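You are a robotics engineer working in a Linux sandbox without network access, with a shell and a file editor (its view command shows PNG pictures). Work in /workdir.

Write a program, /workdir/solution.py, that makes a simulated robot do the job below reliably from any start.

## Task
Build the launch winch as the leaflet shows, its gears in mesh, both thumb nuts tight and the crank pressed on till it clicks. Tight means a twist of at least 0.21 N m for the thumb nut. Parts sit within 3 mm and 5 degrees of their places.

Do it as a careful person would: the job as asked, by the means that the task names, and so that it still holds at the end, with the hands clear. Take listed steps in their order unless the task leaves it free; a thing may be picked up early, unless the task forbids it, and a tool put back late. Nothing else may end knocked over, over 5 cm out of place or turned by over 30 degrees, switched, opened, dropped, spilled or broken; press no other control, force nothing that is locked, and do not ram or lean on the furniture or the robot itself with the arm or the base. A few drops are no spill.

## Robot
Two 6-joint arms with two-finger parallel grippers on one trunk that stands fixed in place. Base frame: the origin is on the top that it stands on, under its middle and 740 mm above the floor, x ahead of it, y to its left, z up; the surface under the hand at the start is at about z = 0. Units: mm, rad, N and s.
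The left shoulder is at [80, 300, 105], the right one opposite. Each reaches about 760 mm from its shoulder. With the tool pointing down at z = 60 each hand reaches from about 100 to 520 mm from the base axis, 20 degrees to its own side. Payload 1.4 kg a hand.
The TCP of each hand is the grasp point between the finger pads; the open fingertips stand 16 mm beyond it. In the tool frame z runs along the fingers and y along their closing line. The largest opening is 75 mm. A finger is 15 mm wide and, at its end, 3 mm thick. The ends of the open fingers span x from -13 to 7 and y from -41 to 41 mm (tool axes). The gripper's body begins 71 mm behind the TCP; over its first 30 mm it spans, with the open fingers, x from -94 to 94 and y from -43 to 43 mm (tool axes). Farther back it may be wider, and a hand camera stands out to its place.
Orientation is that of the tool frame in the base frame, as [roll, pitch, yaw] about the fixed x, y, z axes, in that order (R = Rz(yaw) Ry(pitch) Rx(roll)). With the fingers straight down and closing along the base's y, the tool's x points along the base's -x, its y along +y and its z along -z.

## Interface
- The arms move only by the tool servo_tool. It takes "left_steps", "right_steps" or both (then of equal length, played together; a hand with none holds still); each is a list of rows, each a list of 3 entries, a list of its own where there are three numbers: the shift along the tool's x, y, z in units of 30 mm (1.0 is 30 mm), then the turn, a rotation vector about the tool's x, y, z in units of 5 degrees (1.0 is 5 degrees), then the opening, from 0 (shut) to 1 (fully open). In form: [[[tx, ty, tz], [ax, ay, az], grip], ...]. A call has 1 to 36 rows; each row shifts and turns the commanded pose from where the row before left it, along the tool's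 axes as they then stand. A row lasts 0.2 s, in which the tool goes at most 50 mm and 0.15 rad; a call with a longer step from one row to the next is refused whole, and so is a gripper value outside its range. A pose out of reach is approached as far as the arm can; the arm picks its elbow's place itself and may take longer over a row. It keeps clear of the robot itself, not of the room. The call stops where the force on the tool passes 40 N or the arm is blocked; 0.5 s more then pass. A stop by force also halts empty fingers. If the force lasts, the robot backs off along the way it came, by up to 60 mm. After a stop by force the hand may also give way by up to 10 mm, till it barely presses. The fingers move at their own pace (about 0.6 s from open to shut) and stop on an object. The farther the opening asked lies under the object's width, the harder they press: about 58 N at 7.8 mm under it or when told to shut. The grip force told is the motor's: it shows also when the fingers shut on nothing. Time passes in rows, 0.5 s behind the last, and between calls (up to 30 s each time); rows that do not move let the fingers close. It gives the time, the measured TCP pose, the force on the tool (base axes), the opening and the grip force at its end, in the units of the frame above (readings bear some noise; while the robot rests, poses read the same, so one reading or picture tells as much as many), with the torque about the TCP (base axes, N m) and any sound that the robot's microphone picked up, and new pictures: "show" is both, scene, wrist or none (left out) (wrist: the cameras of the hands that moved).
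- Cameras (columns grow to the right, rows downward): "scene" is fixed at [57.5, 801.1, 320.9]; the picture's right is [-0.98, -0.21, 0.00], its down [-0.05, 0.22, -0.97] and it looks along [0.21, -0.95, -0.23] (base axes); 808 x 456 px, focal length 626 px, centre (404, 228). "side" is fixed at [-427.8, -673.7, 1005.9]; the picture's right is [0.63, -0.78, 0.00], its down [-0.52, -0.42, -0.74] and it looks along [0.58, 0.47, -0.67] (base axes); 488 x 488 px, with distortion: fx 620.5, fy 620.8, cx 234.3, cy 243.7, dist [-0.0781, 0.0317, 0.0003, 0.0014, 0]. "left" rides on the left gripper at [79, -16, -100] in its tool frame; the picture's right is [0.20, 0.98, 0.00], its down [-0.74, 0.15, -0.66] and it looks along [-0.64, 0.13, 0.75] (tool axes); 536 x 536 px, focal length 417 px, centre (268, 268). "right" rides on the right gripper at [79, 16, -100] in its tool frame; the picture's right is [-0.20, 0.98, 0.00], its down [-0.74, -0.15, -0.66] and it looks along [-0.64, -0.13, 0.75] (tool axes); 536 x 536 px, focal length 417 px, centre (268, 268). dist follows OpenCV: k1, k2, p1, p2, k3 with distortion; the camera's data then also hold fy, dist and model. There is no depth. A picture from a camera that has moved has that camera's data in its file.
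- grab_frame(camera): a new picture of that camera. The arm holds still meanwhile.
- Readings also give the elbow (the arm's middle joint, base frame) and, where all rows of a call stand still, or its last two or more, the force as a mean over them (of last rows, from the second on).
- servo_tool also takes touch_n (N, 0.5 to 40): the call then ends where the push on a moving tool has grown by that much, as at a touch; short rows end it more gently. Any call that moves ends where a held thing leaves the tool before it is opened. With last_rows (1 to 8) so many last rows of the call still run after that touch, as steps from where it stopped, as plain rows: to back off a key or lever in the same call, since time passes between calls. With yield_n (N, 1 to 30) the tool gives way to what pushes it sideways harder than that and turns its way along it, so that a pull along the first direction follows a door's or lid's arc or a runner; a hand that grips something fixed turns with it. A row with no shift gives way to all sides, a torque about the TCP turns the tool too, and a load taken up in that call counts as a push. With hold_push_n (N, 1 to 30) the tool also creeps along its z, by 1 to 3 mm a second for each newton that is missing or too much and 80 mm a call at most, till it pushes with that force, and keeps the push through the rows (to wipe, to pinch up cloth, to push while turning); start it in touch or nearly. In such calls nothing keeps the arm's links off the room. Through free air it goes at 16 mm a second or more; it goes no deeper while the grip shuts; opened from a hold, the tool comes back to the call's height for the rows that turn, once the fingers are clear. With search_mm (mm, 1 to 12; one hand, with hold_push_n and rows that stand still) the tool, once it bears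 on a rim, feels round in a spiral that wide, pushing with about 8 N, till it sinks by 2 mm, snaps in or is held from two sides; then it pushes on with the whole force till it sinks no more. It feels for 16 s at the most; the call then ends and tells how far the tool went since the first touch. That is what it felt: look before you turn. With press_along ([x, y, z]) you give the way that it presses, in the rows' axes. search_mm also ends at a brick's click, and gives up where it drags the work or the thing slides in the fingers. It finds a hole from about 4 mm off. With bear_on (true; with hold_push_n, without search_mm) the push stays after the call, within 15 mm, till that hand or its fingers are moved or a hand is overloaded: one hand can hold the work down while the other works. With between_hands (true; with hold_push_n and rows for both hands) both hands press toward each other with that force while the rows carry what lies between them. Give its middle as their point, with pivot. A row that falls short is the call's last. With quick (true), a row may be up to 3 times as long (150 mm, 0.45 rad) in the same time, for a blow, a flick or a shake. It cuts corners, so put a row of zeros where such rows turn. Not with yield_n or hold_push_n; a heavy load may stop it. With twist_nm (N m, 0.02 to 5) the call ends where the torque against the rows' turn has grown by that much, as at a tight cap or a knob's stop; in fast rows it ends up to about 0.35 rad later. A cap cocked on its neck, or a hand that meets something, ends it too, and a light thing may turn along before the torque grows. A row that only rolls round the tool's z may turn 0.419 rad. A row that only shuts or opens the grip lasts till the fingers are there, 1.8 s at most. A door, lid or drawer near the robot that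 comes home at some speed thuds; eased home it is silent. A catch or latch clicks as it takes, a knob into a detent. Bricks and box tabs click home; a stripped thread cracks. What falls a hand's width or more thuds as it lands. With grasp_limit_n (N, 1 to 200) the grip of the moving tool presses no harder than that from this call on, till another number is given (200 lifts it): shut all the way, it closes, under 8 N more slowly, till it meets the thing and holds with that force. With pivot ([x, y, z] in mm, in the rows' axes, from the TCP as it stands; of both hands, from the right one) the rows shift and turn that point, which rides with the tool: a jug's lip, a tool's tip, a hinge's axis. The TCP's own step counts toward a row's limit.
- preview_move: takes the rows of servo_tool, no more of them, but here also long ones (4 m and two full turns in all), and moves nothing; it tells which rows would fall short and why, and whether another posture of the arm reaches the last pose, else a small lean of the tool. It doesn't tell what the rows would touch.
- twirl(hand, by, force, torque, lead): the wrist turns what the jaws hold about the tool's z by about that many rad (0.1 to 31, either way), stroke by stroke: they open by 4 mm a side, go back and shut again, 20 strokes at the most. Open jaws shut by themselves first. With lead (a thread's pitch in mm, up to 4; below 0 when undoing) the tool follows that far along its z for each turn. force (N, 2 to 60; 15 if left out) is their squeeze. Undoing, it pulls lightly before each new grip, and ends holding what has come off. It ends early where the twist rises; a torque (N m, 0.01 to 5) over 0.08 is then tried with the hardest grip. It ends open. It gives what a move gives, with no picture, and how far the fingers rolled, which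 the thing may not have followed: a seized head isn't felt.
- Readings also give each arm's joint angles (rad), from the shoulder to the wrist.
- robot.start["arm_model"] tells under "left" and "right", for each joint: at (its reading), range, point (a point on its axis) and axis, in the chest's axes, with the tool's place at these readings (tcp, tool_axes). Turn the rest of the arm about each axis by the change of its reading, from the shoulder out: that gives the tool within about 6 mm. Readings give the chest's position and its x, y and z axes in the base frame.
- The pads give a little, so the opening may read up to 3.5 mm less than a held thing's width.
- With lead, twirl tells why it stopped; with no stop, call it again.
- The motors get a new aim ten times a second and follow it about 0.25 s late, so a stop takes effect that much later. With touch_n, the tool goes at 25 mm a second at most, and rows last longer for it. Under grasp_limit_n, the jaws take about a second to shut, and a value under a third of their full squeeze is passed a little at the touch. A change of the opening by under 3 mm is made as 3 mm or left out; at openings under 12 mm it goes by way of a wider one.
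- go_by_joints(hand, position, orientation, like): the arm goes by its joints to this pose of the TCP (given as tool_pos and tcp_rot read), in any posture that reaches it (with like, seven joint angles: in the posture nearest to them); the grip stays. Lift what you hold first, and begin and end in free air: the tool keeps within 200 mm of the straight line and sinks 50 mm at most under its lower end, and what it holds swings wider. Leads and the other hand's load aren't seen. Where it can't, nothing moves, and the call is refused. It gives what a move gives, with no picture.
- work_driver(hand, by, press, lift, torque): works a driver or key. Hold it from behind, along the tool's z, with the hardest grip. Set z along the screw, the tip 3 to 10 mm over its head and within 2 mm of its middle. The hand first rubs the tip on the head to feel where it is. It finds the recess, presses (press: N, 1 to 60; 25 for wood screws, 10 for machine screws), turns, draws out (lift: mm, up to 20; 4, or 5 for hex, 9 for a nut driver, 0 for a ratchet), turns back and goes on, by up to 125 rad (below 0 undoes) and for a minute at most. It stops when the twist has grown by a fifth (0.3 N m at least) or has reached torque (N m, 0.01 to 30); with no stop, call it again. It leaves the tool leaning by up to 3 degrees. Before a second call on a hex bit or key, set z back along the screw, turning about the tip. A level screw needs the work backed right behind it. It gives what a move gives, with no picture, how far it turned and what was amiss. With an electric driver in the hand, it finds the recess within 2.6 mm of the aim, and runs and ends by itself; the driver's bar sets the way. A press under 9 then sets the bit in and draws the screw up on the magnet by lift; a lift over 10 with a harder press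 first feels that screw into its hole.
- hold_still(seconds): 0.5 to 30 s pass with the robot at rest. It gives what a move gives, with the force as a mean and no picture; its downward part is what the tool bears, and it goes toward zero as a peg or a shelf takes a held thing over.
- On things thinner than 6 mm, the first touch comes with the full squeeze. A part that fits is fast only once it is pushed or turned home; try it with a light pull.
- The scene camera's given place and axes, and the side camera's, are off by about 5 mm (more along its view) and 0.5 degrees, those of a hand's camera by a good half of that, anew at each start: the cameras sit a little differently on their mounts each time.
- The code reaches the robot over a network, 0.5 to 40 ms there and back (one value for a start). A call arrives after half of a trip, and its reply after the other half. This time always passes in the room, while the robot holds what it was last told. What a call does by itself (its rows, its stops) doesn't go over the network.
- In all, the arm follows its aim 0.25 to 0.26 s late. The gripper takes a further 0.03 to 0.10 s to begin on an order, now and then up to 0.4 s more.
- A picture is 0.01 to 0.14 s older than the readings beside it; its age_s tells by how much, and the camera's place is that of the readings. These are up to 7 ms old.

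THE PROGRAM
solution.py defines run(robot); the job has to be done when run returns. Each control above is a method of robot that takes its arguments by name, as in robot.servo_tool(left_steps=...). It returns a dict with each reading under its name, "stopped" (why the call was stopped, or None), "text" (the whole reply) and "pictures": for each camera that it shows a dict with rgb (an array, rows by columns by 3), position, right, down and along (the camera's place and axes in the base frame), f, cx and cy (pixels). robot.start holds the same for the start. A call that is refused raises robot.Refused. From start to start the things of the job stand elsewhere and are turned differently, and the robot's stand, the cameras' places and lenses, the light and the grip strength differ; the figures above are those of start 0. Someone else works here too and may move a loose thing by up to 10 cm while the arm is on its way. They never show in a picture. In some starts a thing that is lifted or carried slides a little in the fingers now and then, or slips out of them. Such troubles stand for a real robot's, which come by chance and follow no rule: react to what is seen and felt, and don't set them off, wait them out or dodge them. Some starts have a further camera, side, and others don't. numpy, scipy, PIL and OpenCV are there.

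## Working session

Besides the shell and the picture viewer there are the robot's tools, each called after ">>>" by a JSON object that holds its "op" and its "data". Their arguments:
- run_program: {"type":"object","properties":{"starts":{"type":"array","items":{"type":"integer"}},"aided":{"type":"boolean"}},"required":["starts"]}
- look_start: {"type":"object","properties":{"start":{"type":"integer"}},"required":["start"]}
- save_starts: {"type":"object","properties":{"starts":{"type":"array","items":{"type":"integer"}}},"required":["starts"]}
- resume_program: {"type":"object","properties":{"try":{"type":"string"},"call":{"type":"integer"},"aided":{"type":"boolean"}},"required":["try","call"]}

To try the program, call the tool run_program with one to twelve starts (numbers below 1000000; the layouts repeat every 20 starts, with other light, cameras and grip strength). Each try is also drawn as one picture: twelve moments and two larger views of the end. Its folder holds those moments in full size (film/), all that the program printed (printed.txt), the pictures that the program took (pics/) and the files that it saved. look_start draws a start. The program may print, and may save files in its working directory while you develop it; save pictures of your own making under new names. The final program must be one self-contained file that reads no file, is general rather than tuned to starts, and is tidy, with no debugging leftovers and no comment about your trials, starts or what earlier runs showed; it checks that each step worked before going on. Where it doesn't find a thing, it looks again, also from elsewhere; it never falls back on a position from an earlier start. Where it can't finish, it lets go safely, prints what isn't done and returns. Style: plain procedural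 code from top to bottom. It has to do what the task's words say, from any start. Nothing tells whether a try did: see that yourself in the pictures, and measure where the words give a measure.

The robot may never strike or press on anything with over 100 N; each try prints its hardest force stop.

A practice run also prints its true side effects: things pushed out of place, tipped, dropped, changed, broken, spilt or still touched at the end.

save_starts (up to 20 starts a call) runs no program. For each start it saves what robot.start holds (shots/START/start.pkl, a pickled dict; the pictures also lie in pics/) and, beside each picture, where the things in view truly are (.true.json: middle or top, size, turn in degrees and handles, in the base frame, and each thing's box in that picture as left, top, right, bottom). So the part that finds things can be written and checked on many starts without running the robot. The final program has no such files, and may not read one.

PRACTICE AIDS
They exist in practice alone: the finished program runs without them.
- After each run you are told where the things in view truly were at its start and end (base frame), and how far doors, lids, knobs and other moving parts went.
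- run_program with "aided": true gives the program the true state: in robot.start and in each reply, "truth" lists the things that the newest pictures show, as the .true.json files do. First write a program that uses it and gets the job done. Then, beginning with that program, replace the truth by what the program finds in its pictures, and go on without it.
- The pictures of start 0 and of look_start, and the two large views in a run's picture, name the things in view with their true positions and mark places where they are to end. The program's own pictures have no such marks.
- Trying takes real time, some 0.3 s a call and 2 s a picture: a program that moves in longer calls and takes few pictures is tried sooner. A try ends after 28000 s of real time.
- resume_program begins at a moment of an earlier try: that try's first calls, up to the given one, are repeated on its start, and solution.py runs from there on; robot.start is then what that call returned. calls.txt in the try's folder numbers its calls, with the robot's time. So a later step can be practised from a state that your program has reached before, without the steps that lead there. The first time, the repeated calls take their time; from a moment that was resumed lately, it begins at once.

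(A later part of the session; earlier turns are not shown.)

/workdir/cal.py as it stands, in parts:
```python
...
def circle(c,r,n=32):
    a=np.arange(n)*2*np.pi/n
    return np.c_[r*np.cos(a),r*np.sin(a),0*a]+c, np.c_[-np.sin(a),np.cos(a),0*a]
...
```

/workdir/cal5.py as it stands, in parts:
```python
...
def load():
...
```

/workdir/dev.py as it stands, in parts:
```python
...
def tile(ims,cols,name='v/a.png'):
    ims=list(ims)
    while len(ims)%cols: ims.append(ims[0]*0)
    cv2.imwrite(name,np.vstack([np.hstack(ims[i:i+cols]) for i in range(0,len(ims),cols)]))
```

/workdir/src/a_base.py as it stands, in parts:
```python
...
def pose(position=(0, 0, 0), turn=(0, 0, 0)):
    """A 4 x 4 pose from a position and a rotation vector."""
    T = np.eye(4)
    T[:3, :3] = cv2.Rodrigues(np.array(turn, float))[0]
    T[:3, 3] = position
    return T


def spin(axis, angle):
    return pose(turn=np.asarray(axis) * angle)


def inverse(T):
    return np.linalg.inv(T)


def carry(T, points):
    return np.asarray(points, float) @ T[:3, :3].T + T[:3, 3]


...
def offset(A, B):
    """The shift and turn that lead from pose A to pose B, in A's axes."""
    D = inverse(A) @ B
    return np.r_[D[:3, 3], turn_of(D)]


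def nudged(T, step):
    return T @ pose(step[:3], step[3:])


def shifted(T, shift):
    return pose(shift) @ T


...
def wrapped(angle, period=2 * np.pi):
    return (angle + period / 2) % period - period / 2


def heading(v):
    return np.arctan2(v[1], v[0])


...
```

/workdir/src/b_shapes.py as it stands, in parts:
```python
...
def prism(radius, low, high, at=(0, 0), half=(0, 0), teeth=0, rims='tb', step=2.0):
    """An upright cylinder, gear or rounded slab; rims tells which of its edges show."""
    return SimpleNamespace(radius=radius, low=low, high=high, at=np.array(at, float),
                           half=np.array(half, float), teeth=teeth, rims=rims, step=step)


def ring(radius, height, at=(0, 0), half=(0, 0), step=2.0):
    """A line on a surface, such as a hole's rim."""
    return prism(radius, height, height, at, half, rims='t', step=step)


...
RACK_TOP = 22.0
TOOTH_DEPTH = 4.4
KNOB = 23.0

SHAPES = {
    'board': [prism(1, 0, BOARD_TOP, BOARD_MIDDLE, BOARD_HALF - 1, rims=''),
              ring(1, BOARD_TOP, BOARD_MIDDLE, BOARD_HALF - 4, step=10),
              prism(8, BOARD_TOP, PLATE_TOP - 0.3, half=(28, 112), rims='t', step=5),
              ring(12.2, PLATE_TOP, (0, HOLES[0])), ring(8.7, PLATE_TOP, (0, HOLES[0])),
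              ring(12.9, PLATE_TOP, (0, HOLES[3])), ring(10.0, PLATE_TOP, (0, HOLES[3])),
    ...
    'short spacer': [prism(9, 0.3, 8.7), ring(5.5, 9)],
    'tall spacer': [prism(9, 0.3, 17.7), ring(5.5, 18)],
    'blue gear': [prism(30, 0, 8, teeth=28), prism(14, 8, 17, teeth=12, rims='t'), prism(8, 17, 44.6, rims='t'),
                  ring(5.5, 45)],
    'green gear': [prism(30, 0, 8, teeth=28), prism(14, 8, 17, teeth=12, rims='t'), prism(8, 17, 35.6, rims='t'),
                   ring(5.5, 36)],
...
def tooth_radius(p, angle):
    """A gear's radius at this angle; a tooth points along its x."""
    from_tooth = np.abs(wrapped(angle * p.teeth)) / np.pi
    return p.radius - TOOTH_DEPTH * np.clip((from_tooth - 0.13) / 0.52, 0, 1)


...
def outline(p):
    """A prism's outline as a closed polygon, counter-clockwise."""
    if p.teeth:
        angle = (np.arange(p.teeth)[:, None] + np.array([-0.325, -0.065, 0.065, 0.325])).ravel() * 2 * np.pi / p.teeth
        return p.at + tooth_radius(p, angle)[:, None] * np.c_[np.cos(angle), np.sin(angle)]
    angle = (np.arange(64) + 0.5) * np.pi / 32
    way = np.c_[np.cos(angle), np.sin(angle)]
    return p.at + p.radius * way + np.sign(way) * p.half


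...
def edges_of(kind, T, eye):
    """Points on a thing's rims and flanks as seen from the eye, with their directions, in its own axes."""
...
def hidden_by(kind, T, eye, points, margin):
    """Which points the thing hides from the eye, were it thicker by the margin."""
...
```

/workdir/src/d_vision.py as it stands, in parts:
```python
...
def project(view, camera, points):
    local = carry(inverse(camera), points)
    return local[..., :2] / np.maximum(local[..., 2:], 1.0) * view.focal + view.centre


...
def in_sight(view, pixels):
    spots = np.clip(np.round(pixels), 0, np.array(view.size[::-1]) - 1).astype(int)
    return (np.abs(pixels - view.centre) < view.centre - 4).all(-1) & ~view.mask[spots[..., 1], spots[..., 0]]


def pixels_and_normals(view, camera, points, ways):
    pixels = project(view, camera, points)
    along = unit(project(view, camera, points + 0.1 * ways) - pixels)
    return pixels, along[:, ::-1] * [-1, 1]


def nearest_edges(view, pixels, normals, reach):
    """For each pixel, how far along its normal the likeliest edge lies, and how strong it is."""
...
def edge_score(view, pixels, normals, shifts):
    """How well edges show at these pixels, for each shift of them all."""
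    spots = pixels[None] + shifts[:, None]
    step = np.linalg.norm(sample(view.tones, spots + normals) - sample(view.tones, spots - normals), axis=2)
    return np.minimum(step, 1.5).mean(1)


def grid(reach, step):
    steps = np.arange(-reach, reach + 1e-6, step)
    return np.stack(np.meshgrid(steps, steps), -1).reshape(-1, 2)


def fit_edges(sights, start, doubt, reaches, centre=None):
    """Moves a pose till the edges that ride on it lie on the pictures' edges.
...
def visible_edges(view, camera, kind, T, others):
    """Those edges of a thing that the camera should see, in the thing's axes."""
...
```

View /workdir/v/a.png

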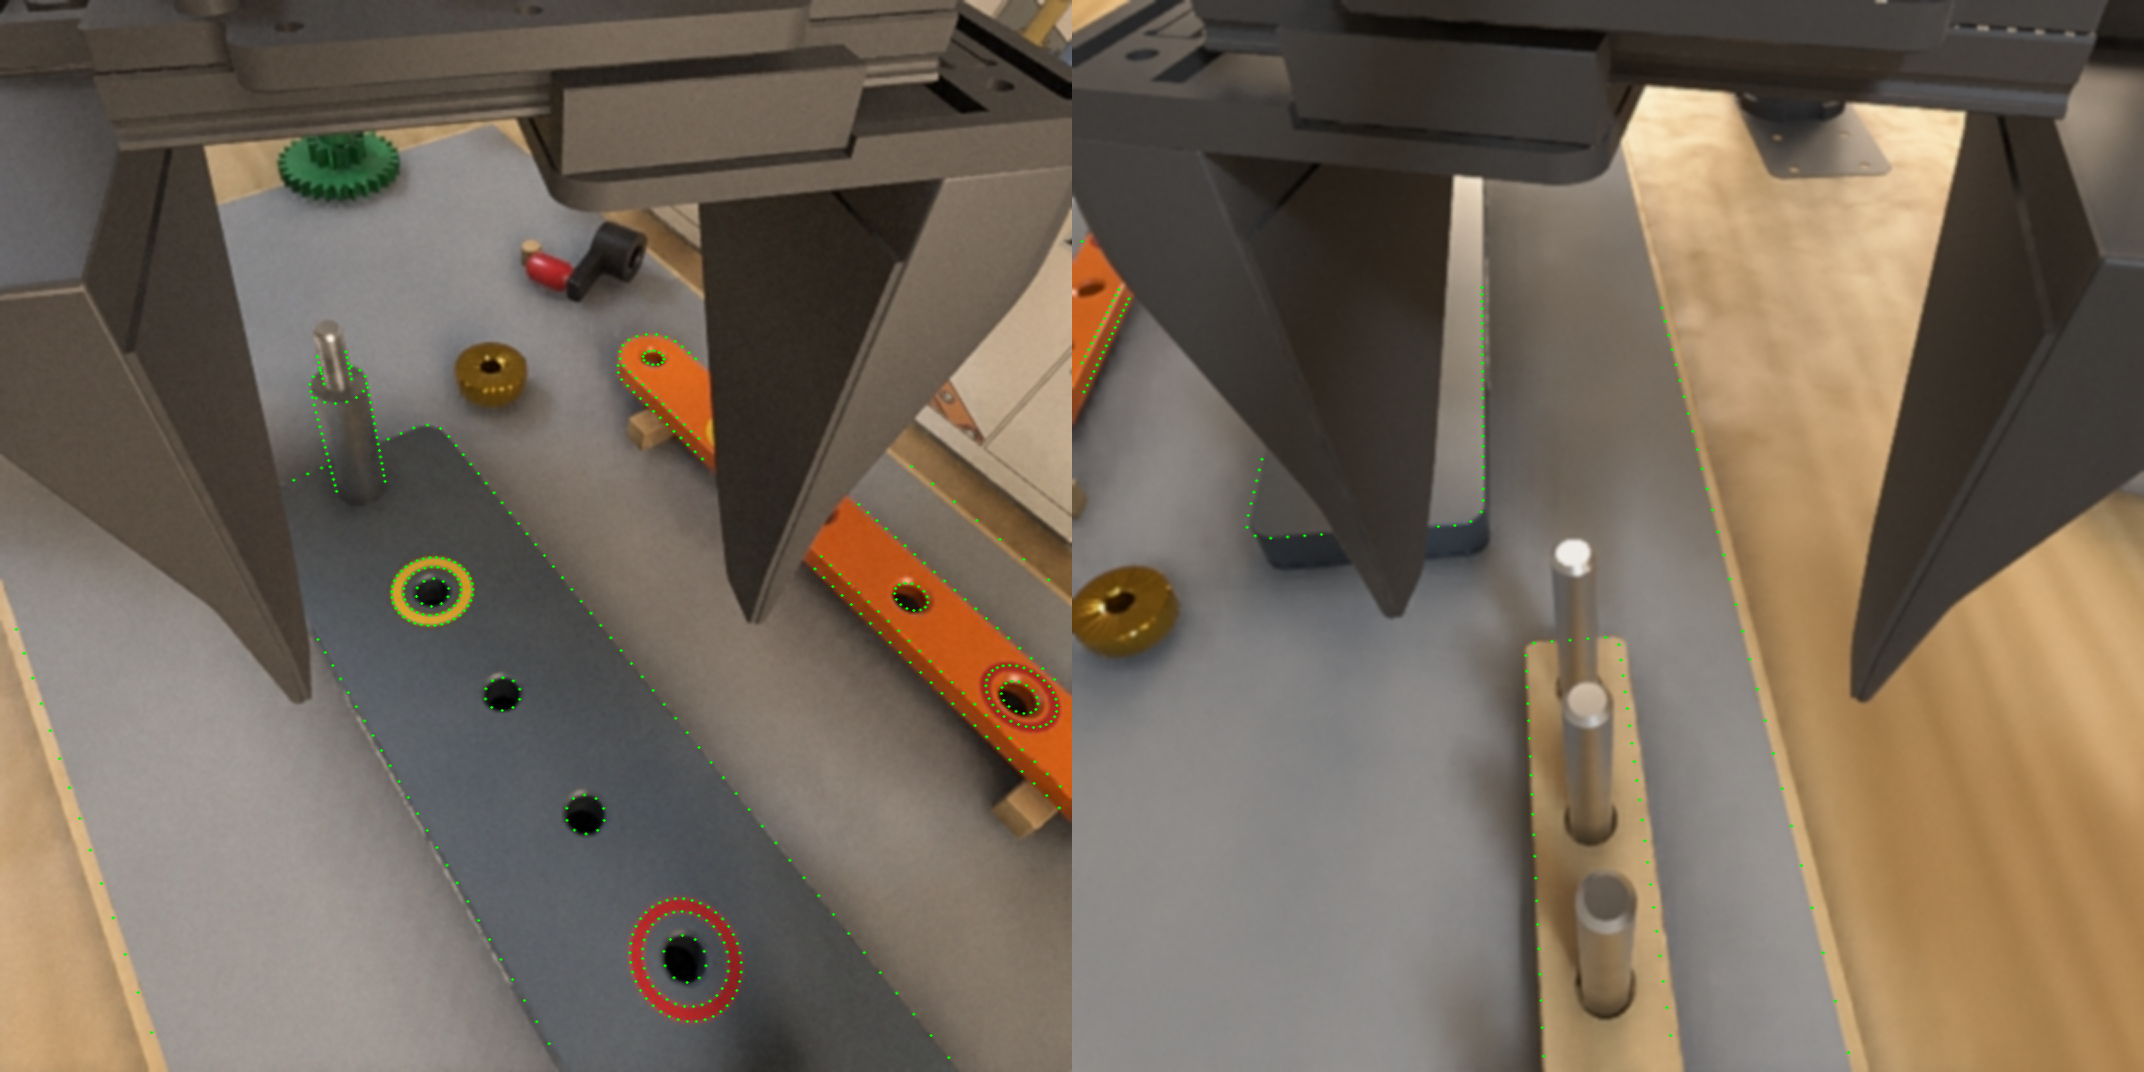

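```bash
cd /workdir && ls v start0/pics runs/005_start0 && ls runs/005_start0/pics | head -50 && cat start0/pics/000_scene.json | head -50; cat shots/0/pics/*scene*.true.json | python3 -c "
import json,sys
d=json.load(sys.stdin)
print(type(d))
for t in (d if isinstance(d,list) else d.get('things',d)): print(t)
"
```

```text
runs/005_start0:
calls.txt
film
film.png
log.pkl
pics
printed.txt
solution.py

start0/pics:
000_left.json
000_left.png
000_right.json
000_right.png
000_scene.json
000_scene.png
000_side.json
000_side.png

v:
a.png
b.png
scenes.jpg
sides.jpg
000_left.json
000_left.png
000_right.json
000_right.png
000_scene.json
000_scene.png
000_side.json
000_side.png
001_right.json
001_right.png
002_right.json
002_right.png
003_right.json
003_right.png
005_right.json
005_right.png
006_right.json
006_right.png
007_right.json
007_right.png
010_left.json
010_left.png
011_left.json
011_left.png
013_left.json
013_left.png
014_left.json
014_left.png
015_left.json
015_left.png
017_left.json
017_left.png
022_right.json
022_right.png
025_right.json
025_right.png
029_right.json
029_right.png
033_right.json
033_right.png
037_right.json
037_right.png
041_right.json
041_right.png
044_right.json
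044_right.png
049_right.json
049_right.png
053_right.json
053_right.png
{"position": [57.5, 801.1, 320.9], "right": [-0.9773, -0.212, 0.0], "down": [-0.0481, 0.2215, -0.974], "along": [0.2065, -0.9518, -0.2267], "f": 626.4, "cx": 404.0, "cy": 228.0, "age_s": 0.038}<class 'dict'>
{'name': 'steel axle', 'centre': [225.0, 190.0, 44.0], 'size': [10.0, 10.0, 70.0], 'yaw': -90.0, 'tilt': 0, 'foot_top_z': [9.0, 79.0], 'box': [370, 315, 380, 367]}
{'name': 'steel axle', 'centre': [225.0, 154.0, 44.0], 'size': [10.0, 10.0, 70.0], 'yaw': -90.0, 'tilt': 0, 'foot_top_z': [9.0, 79.0], 'box': [378, 304, 387, 354]}
{'name': 'steel axle', 'centre': [225.0, 118.0, 44.0], 'size': [10.0, 10.0, 70.0], 'yaw': -90.0, 'tilt': 0, 'foot_top_z': [9.0, 79.0], 'box': [385, 294, 394, 342]}
{'name': 'pinion shaft', 'centre': [226.0, 253.0, 51.0], 'size': [28.0, 28.0, 84.0], 'yaw': 113.0, 'tilt': 0, 'foot_top_z': [9.0, 93.0], 'box': [344, 324, 372, 405]}
{'name': 'short spacer', 'centre': [279.0, -307.0, 14.0], 'size': [18.0, 18.0, 9.0], 'yaw': 7.0, 'tilt': 0, 'foot_top_z': [9.0, 18.0], 'box': [410, 250, 419, 257]}
{'name': 'double gear', 'centre': [438.0, -292.0, 32.0], 'size': [60.0, 60.0, 45.0], 'yaw': -101.0, 'tilt': 0, 'foot_top_z': [9.0, 54.0], 'box': [315, 230, 347, 257]}
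{'name': 'double gear', 'centre': [374.0, 253.0, 27.0], 'size': [60.0, 60.0, 36.0], 'yaw': 85.0, 'tilt': 0, 'foot_top_z': [9.0, 45.0], 'box': [194, 355, 253, 403]}
{'name': 'drum gear', 'centre': [300.0, -240.0, 23.0], 'size': [60.0, 60.0, 27.0], 'yaw': -80.0, 'tilt': 0, 'foot_top_z': [9.0, 36.0], 'box': [379, 248, 412, 266]}
{'name': 'bridge plate', 'centre': [408.0, -60.0, 23.0], 'size': [236.0, 26.0, 8.0], 'yaw': -90.0, 'tilt': 0, 'foot_top_z': [19.0, 27.0], 'box': [264, 262, 332, 314]}
{'name': 'thumb nut', 'centre': [355.0, 77.0, 16.0], 'size': [28.0, 28.0, 14.0], 'yaw': 159.0, 'tilt': 0, 'foot_top_z': [9.0, 23.0], 'box': [290, 315, 312, 331]}
{'name': 'thumb nut', 'centre': [407.0, -364.0, 16.0], 'size': [28.0, 28.0, 14.0], 'yaw': -155.0, 'tilt': 0, 'foot_top_z': [9.0, 23.0], 'box': [350, 237, 364, 246]}
{'name': 'winch crank', 'centre': [430.0, 119.0, 19.0], 'size': [41.0, 22.0, 39.0], 'yaw': -155.0, 'tilt': 91, 'foot_top_z': [4.0, 34.0], 'box': [218, 315, 251, 341]}
{'name': 'duster', 'centre': [281.0, 464.0, 18.0], 'corners': [[165.0, 423.0, 1.0], [372.0, 429.0, 10.0], [375.0, 516.0, 5.0], [243.0, 550.0, 1.0]], 'top_z': 66.0, 'own_corners': [[375.0, 516.0, 5.0], [372.0, 429.0, 10.0], [190.0, 457.0, 1.0], [243.0, 550.0, 1.0]], 'lies_open': 0.25}
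{'name': 'winch frame', 'centre': [285.0, -60.0, 51.0], 'size': [240.0, 72.0, 84.0], 'yaw': -90.0, 'tilt': 0, 'foot_top_z': [9.0, 93.0], 'box': [331, 228, 417, 328]}
{'name': 'winch board', 'centre': [320.0, -60.0, 11.0], 'size': [640.0, 300.0, 22.0], 'yaw': -90.0, 'tilt': 0, 'foot_top_z': [0.0, 22.0], 'box': [140, 243, 450, 420]}
{'name': 'teal t-shirt', 'centre': [293.0, -561.0, 32.0], 'corners': [[192.0, -510.0, 4.0], [340.0, -678.0, 8.0], [392.0, -605.0, 2.0], [222.0, -461.0, 4.0]], 'top_z': 111.0, 'own_corners': [[214.0, -565.0, 1.0], [286.0, -557.0, 1.0], [342.0, -659.0, 1.0], [238.0, -484.0, 1.0]], 'lies_open': 0.21, 'neck': [377.0, -583.0, 5.0], 'box': [390, 198, 419, 238]}
```

```bash
cd /workdir && export OMP_NUM_THREADS=1 && ls /tmp/views.pkl || python3 t1.py > /dev/null; cat > t2.py <<'E'
from dev import *
import sys
state,arms,V=pickle.load(open('/tmp/views.pkl','rb'))['004_start0']
world.state=state;world.arms=arms;world.parts=[];world.board_found=True
W={v.id[1]:v for v in V if v.id[0]=='005_start0'}
def crop(v,P,half=45,size=520):
    d=np.linalg.norm(np.array(P)-v.camera[:3,3]);s=size/(2*half/d*v.focal)
    c=project(v,v.camera,np.array(P,float))
    raw=pickle_raw[v.id[1]]
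    M=np.array([[s,0,size/2-s*c[0]],[0,s,size/2-s*c[1]]])
    im=cv2.warpAffine(raw[:,:,::-1],M,(size,size),flags=cv2.INTER_CUBIC)
    return im,M
s,l=pickle.load(open('runs/005_start0/log.pkl','rb'))
pickle_raw={i:x[3]['pictures'][x[1]]['rgb'] for i,x in enumerate(l) if x[1] in x[3]['pictures']}
if __name__=='__main__':
  items=[(12,(438,-292,30),38),(13,(438,-292,30),38),(14,(438,-292,30),38),(21,(300,-240,22),38),(22,(300,-240,22),38),(24,(374,253,27),38),(15,(407,-364,16),22),(16,(407,-364,16),22),(18,(279,-307,14),20),(20,(236,-255,18),20),(31,(226,253,51),52),(32,(226,253,51),52)]
  tile([np.ascontiguousarray(crop(W[i],P,h)[0][::-1,::-1]) for i,P,h in items],4)
E
python3 t2.py
```

```text
/tmp/views.pkl
```

View /workdir/v/a.png

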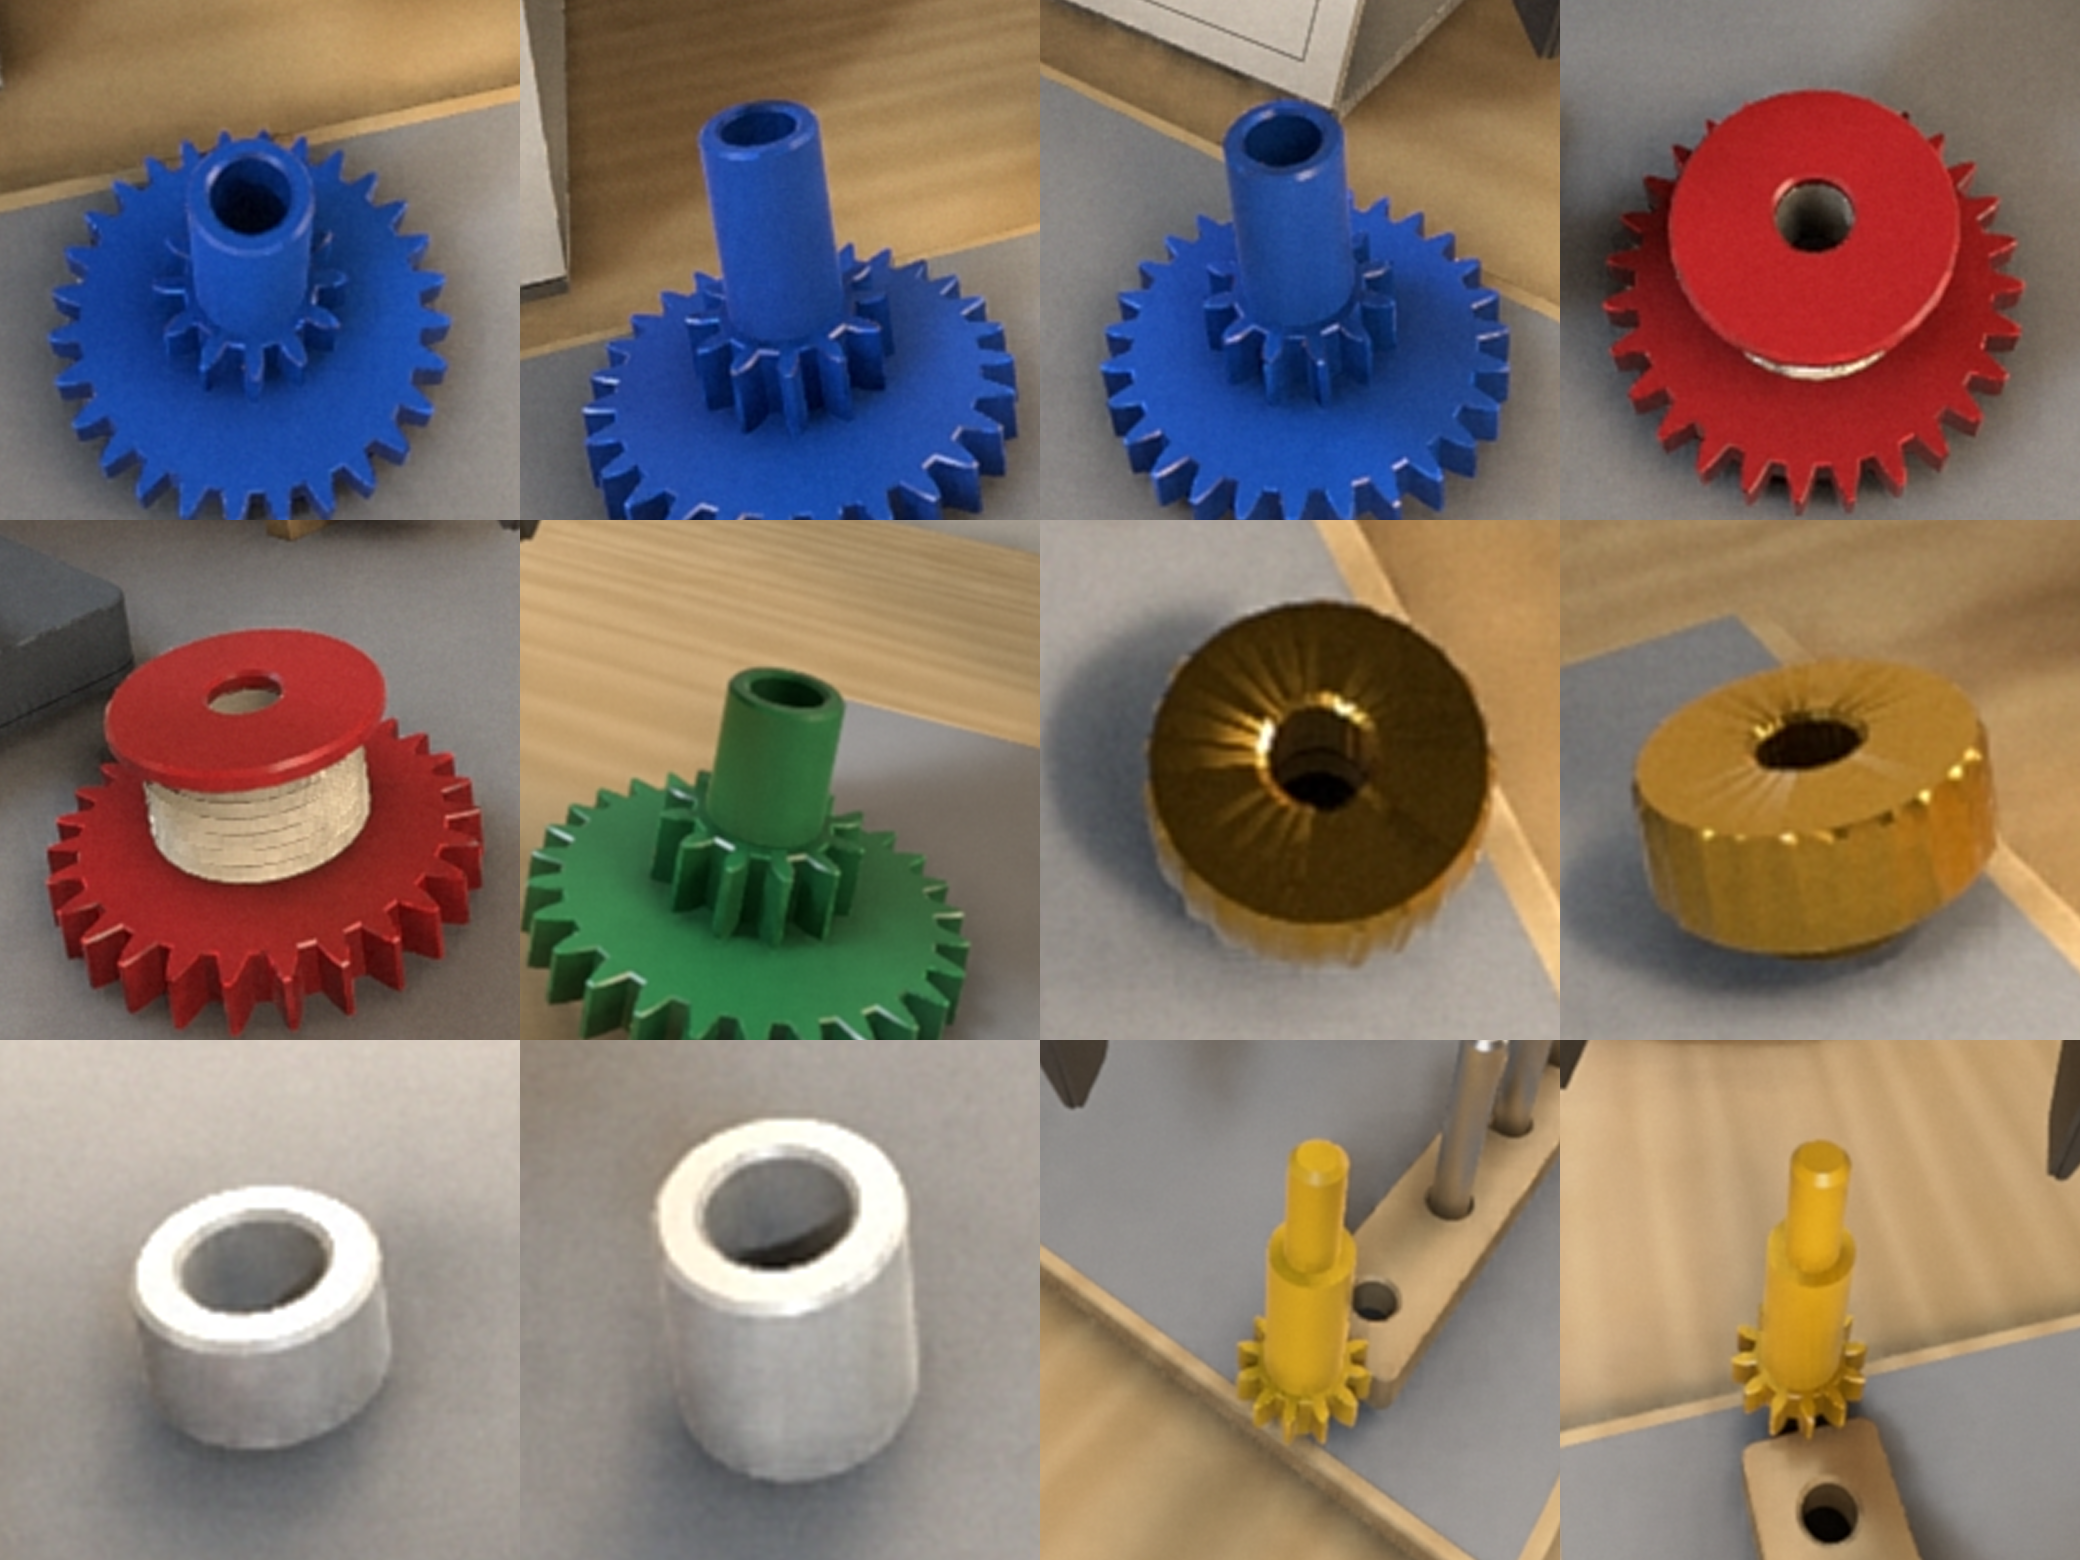

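```bash
cd /workdir && export OMP_NUM_THREADS=1 && cat > t3.py <<'E'
from t2 import *
import dev
from scipy.optimize import least_squares
def draw(v,kind,T,half,size=520,zc=None):
    P0=carry(T,(0,0,zc if zc else max(p.high for p in SHAPES[kind])/2))
    im,M=crop(v,P0,half,size)
    P,Wd=visible_edges(v,v.camera,kind,T,[])
    for x,y in project(v,v.camera,carry(T,P))@M[:,:2].T+M[:,2]:
        cv2.circle(im,(int(x*8),int(y*8)),10,(255,0,255) if 'green' in kind or 'nut' in kind or 'pin' in kind else (0,255,0),-1,cv2.LINE_AA,3)
    return np.ascontiguousarray(im[::-1,::-1])
def fit1(v,kind,T,free=(2,2,1,.3*DEG,.3*DEG,8*DEG)):
    best=None
    for ph in (np.arange(0,30,2.5)*DEG if any(p.teeth for p in SHAPES[kind]) else [0]):
        T0=T@spin(Z,ph)
        P,Wd=visible_edges(v,v.camera,kind,T0,[])
        px,n=pixels_and_normals(v,inverse(T0)@v.camera,P,Wd)
        sh=grid(10,1);sc=edge_score(v,px,n,sh);k=sc.argmax()
        if best is None or sc[k]>best[0]:
            d=np.linalg.norm(T0[:3,3]-v.camera[:3,3]);best=(sc[k],shifted(T0,v.camera[:3,:2]@sh[k]*d/v.focal),ph)
    T1,c,f=fit_edges(lambda T:[(v,v.camera,*visible_edges(v,v.camera,kind,T,[]))],best[1],np.diag(np.array(free)**2),(3,3,2,2))
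    return T1,f,best[2]
cases={'blue gear':((438,-292,9),-101,(12,13,14),38),'drum':((300,-240,9),-80,(21,22),38),'green gear':((374,253,9),85,(23,24),38),'nut':((407,-364,9),0,(15,16),22),
'short spacer':((279,-307,9),0,(17,18),20),'tall spacer':((236,-255,9),0,(19,20),20),'pinion':((226,253,9),113,(31,32),52)}
if __name__=='__main__':
  ims=[]
  for kind,(P,yaw,ids,half) in cases.items():
    for i in ids:
        T,f,ph=fit1(W[i],kind,pose(P,Z*yaw*DEG));print(kind,i,T[:3,3]-P,round(f,2),round(heading(T[:3,0])/DEG-yaw,1))
        ims.append(draw(W[i],kind,T,half))
  tile([ims[i] for i in (0,1,2,3,4,6,7,8,10,12,13,14)],4)
E
python3 t3.py
```

```text
blue gear 12 [-0.99  1.44 -1.28] 0.74 19.2
blue gear 13 [-2.34  0.26 -2.55] 0.79 19.0
blue gear 14 [-0.82 -0.06 -0.88] 0.72 6.2
drum 21 [ 0.4   1.06 -0.25] 0.5 20.0
drum 22 [ 0.82  1.95 -2.37] 0.44 19.1
green gear 23 [-3.75  0.89 -2.89] 0.71 5.8
green gear 24 [-0.78  0.94 -4.38] 0.47 10.4
nut 15 [-1.14 -1.22 -1.73] 0.46 0.9
nut 16 [ 1.96 -0.23 -4.29] 0.74 -1.6
short spacer 17 [-0.49  0.23 -1.  ] 0.87 0.6
short spacer 18 [-0.12 -0.51 -0.83] 0.79 0.4
tall spacer 19 [ 0.43  0.68 -0.29] 0.92 -0.0
tall spacer 20 [-0.59 -1.01 -0.74] 0.82 0.4
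pinion 31 [-1.67 -0.99 -1.3 ] 0.91 -0.5
pinion 32 [-1.92  1.49 -1.93] 0.63 27.5
```

View /workdir/v/a.png

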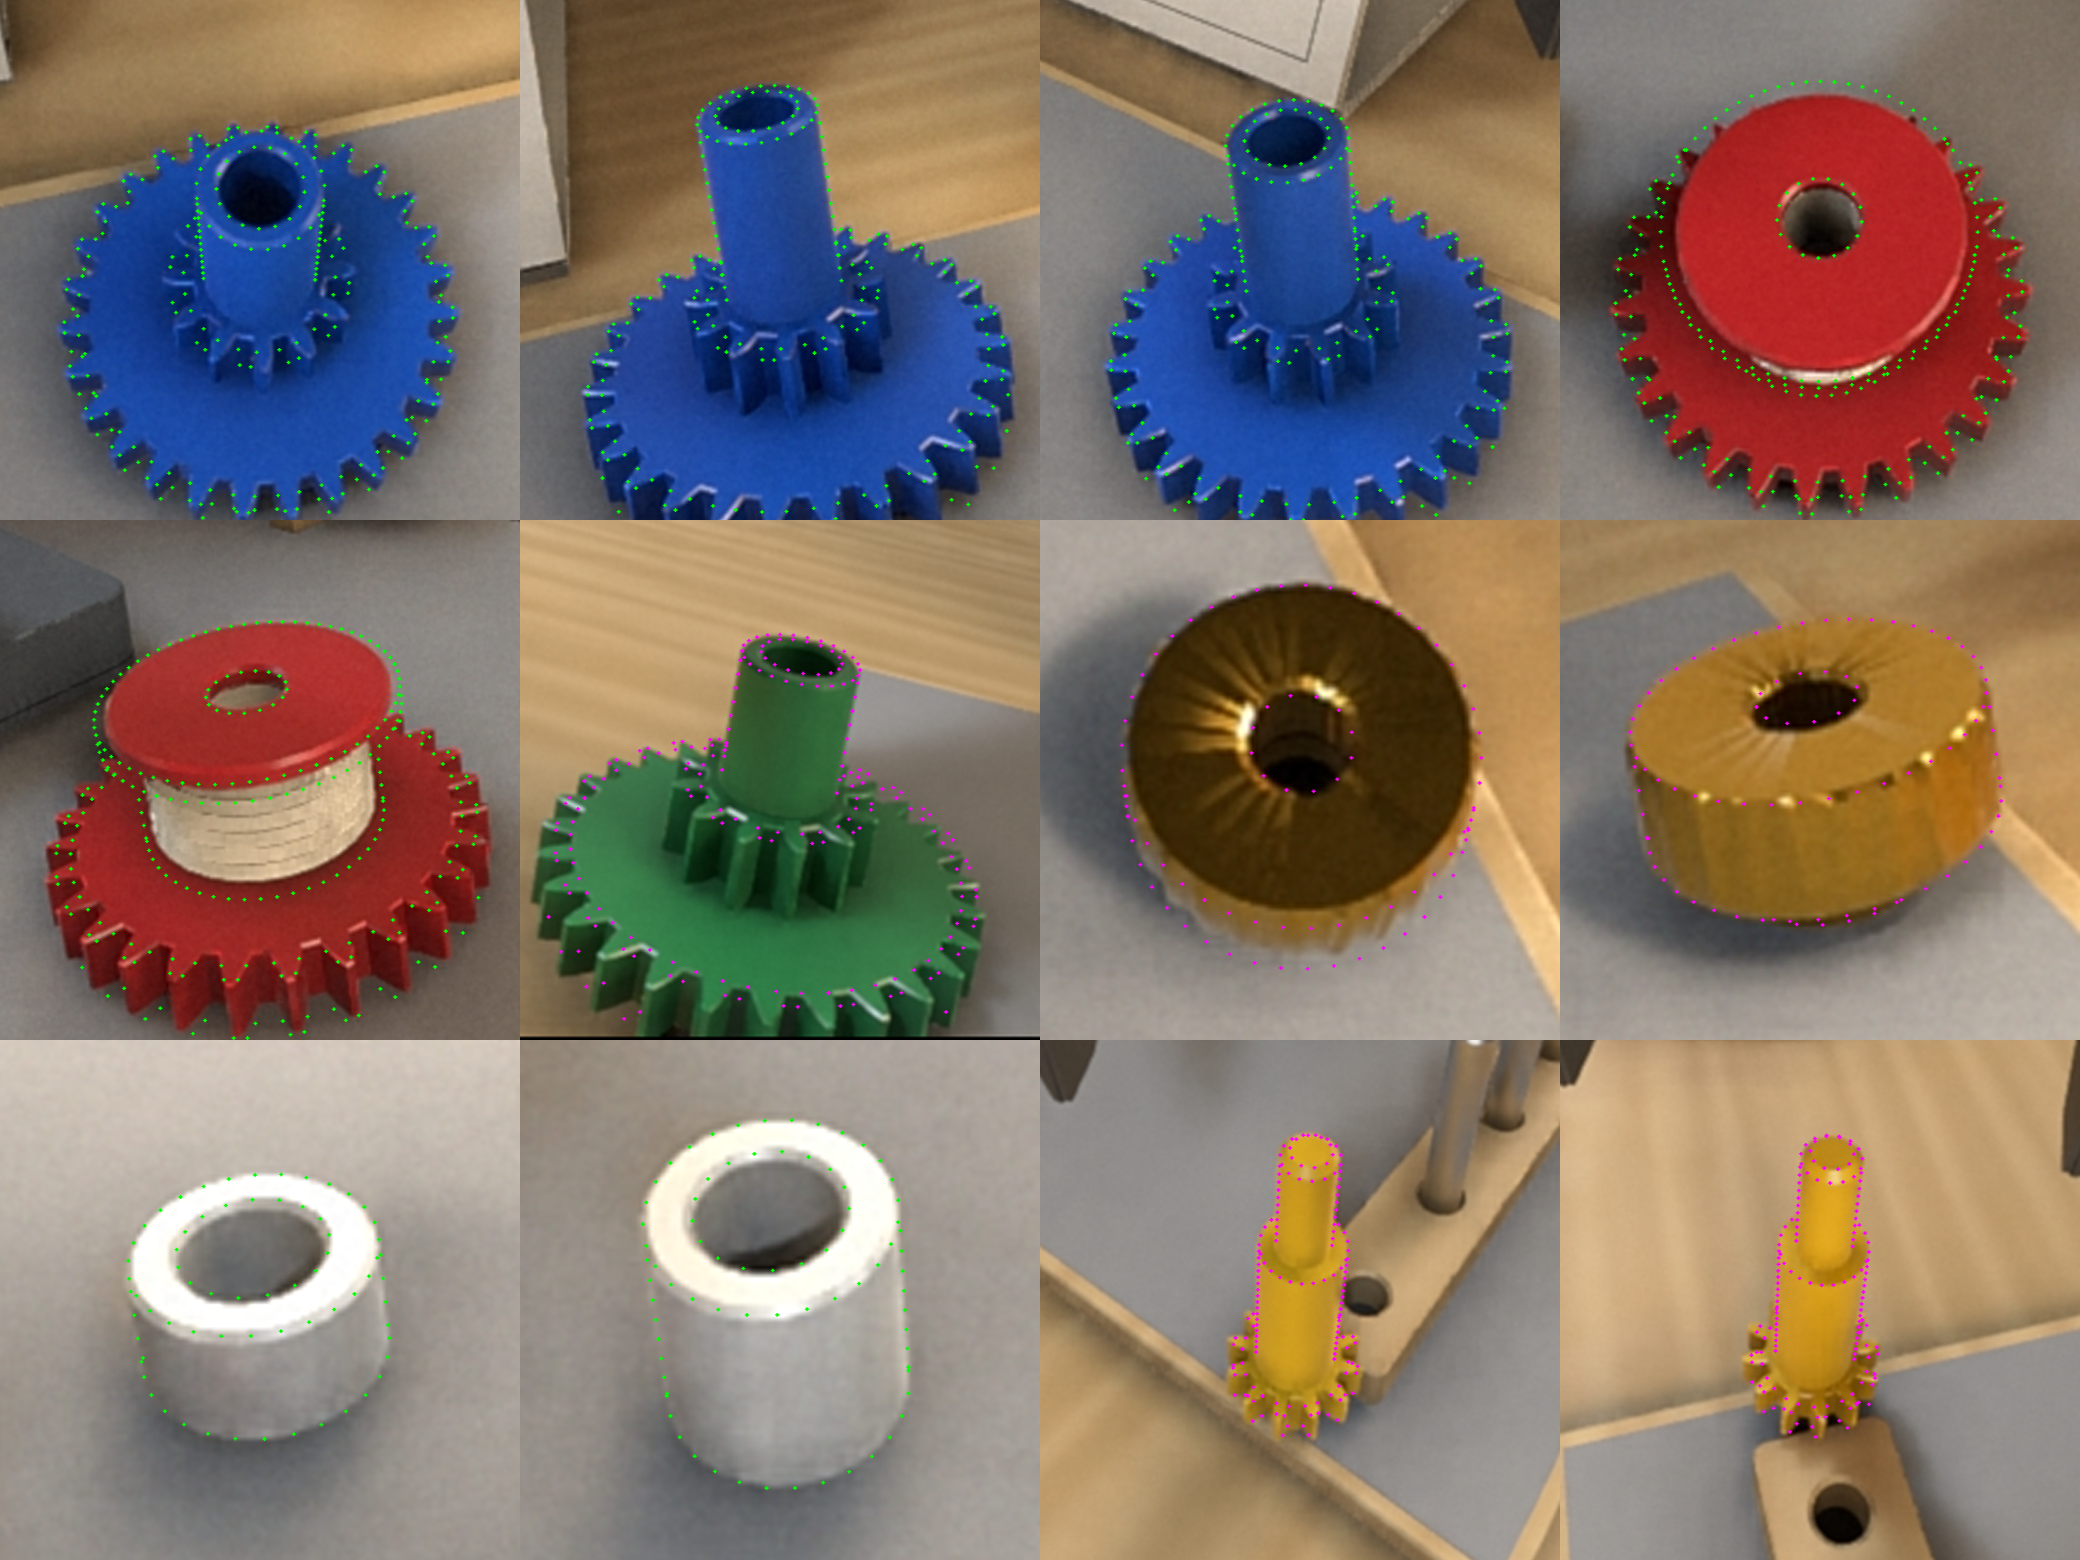

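```bash
cd /workdir && export OMP_NUM_THREADS=1 && python3 - <<'E'
import re
s=open('src/b_shapes.py').read()
s=s.replace('''    """A gear's radius at this angle; a tooth points along its x."""
    from_tooth = np.abs(wrapped(angle * p.teeth)) / np.pi
    return p.radius - TOOTH_DEPTH * np.clip((from_tooth - 0.13) / 0.52, 0, 1)
''','''    """A gear's radius at this angle."""
    from_tooth = np.abs(wrapped((angle - FIRST_TOOTH[p.teeth]) * p.teeth)) / (2 * np.pi)
    tip, root = TOOTH_WIDTH[p.teeth]
    return p.radius - TOOTH_DEPTH * np.clip((from_tooth - tip) / (root - tip), 0, 1)
''')
s=s.replace('''        angle = (np.arange(p.teeth)[:, None] + np.array([-0.325, -0.065, 0.065, 0.325])).ravel() * 2 * np.pi / p.teeth
''','''        tip, root = TOOTH_WIDTH[p.teeth]
        corners = np.arange(p.teeth)[:, None] + np.array([-root, -tip, tip, root])
        angle = FIRST_TOOTH[p.teeth] + corners.ravel() * 2 * np.pi / p.teeth
''')
s=s.replace("TOOTH_DEPTH = 4.4\n","TOOTH_DEPTH = 4.4\nFIRST_TOOTH = {12: 0.0, 28: np.pi / 28}\nTOOTH_WIDTH = {12: (0.04, 0.3), 28: (0.065, 0.325)}\n")
open('src/b_shapes.py','w').write(s)
E
cat > t4.py <<'E'
from t3 import *
import dev
def shapefit(setp,p0,sd,obs,free=(3,3,2,.3*DEG,.3*DEG,8*DEG),reaches=(5,4,3,3,2,2,2,2)):
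    # obs: [(view,kind,T)]
    p=np.array(p0,float);n=len(p);Ts=[o[2] for o in obs];T0=list(Ts)
    for reach in reaches:
        setp(p);rows=[];gaps=[];tr=[];fo=[]
        for k,(v,kind,_) in enumerate(obs):
            T=Ts[k];eye=v.camera[:3,3];P,Wd=edges_of(kind,T,eye)
            keep=in_sight(v,project(v,v.camera,carry(T,P)))&~hidden_by(kind,T,eye,carry(T,P),-.15)
            px,nn=pixels_and_normals(v,inverse(T)@v.camera,P[keep],Wd[keep]);g,st=nearest_edges(v,px,nn,reach)
            J=np.zeros((len(g),n+6*len(obs)))
            for i in range(n):
                for h in(1e-4,-1e-4):
                    q=p.copy();q[i]+=h;setp(q);P2=edges_of(kind,T,eye)[0]
                    if P2.shape==P.shape and np.abs(P2-P).max()<.02:
                        J[:,i]=((project(v,v.camera,carry(T,P2[keep]))-px)*nn).sum(1)/h;break
            setp(p)
            for i in range(6):
                J[:,n+6*k+i]=((project(v,v.camera,carry(nudged(T,np.eye(6)[i]*1e-4),P[keep]))-px)*nn).sum(1)/1e-4
            rows.append(J);gaps.append(g);tr.append(np.clip((st-.15)/.7,0,1));fo.append(np.mean((abs(g)<1)&(st>.25)))
        J=np.vstack(rows);g=np.concatenate(gaps);tr=np.concatenate(tr)
        B=np.diag(1/np.r_[sd,np.tile(free,len(obs))]**2);home=np.concatenate([np.array(p0)-p]+[offset(a,b) for a,b in zip(Ts,T0)])
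        x=np.zeros(J.shape[1])
        for sc in(reach,reach/2,reach/3):
            w=tr/(1+((g-J@x)/sc)**2)**2;x=np.linalg.solve(B+J.T@(J*w[:,None]),J.T@(w*g)+B@home)
        p=p+x[:n];Ts=[nudged(T,x[n+6*k:n+6*k+6]) for k,T in enumerate(Ts)]
    setp(p);return p,Ts,np.array(fo)
if __name__=='__main__':
  names='R lo hi depth t28 r28 t12 r12 r_small hi_small hub top_b hole flange f_lo f_hi core p_lo p_hi p_r p_sh p_top top_g'.split()
  def setp(p):
    d=SimpleNamespace(**dict(zip(names,p)));dev.TOOTH_DEPTH=d.depth;TOOTH_WIDTH[28]=(d.t28,d.r28);TOOTH_WIDTH[12]=(d.t12,d.r12)
    big=prism(d.R,d.lo,d.hi,teeth=28);sm=prism(d.r_small,d.hi,d.hi_small,teeth=12,rims='t')
    SHAPES['blue gear']=[big,sm,prism(d.hub,d.hi_small,d.top_b,rims='t'),ring(d.hole,44.6)]
    SHAPES['green gear']=[big,sm,prism(d.hub,d.hi_small,d.top_g,rims='t'),ring(d.hole,35.6)]
    SHAPES['drum']=[big,prism(d.core,d.hi,d.f_lo,rims='b'),prism(d.flange,d.f_lo,d.f_hi),ring(d.hole,26.7)]
    SHAPES['pinion']=[prism(5,1.5,d.p_lo,rims=''),ring(3.5,0),prism(d.r_small,d.p_lo,d.p_hi,teeth=12),prism(d.p_r,d.p_hi,d.p_sh,rims='t'),prism(5,d.p_sh,d.p_top,rims='t'),ring(3.5,84)]
  p0=[30,0.3,7.7,4.4,.065,.325,.04,.3,14,17,8,44.4,5.4,19,24.5,26.6,15,14,22,8,59,82.5,35.4]
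  sd=[.1,.3,1,.5,.05,.05,.05,.05,.3,1,.5,.5,.5,1,1,.5,1,3,3,.5,3,1,.5]
  setp(p0);obs=[]
  for kind in('blue gear','green gear','drum','pinion'):
    P,yaw,ids,half=cases[kind]
    for i in ids:
        v=W[i];T0=pose(P,Z*yaw*DEG);Pn,Wd=visible_edges(v,v.camera,kind,T0,[]);px,n=pixels_and_normals(v,inverse(T0)@v.camera,Pn,Wd)
        sh=grid(16,1);k=edge_score(v,px,n,sh).argmax();d=np.linalg.norm(T0[:3,3]-v.camera[:3,3])
        obs.append((v,kind,shifted(T0,v.camera[:3,:2]@sh[k]*d/v.focal)))
  p,Ts,fo=shapefit(setp,p0,sd,obs,reaches=(3,3,3,3,2,2,2,2,2))
  print({k:round(x,3) for k,x in zip(names,p.tolist())},fo)
  for (v,kind,_),T in zip(obs,Ts): print(kind,T[:3,3]-cases[kind][0],round(wrapped(heading(T[:3,0])-cases[kind][1]*DEG)/DEG,1))
  tile([draw(v,kind,T,cases[kind][3],640) for (v,kind,_),T in zip(obs,Ts)],3)
E
python3 t4.py
```

```text
{'R': 30.008, 'lo': 1.091, 'hi': 7.589, 'depth': 4.05, 't28': 0.091, 'r28': 0.334, 't12': 0.097, 'r12': 0.335, 'r_small': 14.189, 'hi_small': 17.266, 'hub': 8.016, 'top_b': 44.503, 'hole': 5.031, 'flange': 19.113, 'f_lo': 24.713, 'f_hi': 26.399, 'core': 15.107, 'p_lo': 14.913, 'p_hi': 22.415, 'p_r': 7.884, 'p_sh': 58.748, 'p_top': 82.211, 'top_g': 35.443} [0.96 0.92 0.95 0.94 0.9  0.93 0.88 0.86 0.82]
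blue gear [-0.42  1.27 -2.52] -0.2
blue gear [-0.99  0.08 -3.21] -0.3
blue gear [ 0.53  1.13 -2.63] -0.3
green gear [-3.16  1.1  -4.22] -0.6
green gear [-3.12  0.92 -3.82] -0.2
drum [ 1.09  0.87 -2.05] 0.2
drum [ 0.26  1.3  -0.96] 0.0
pinion [-1.89 -0.78 -1.17] -0.8
pinion [-1.98  2.52 -3.36] -1.0
```

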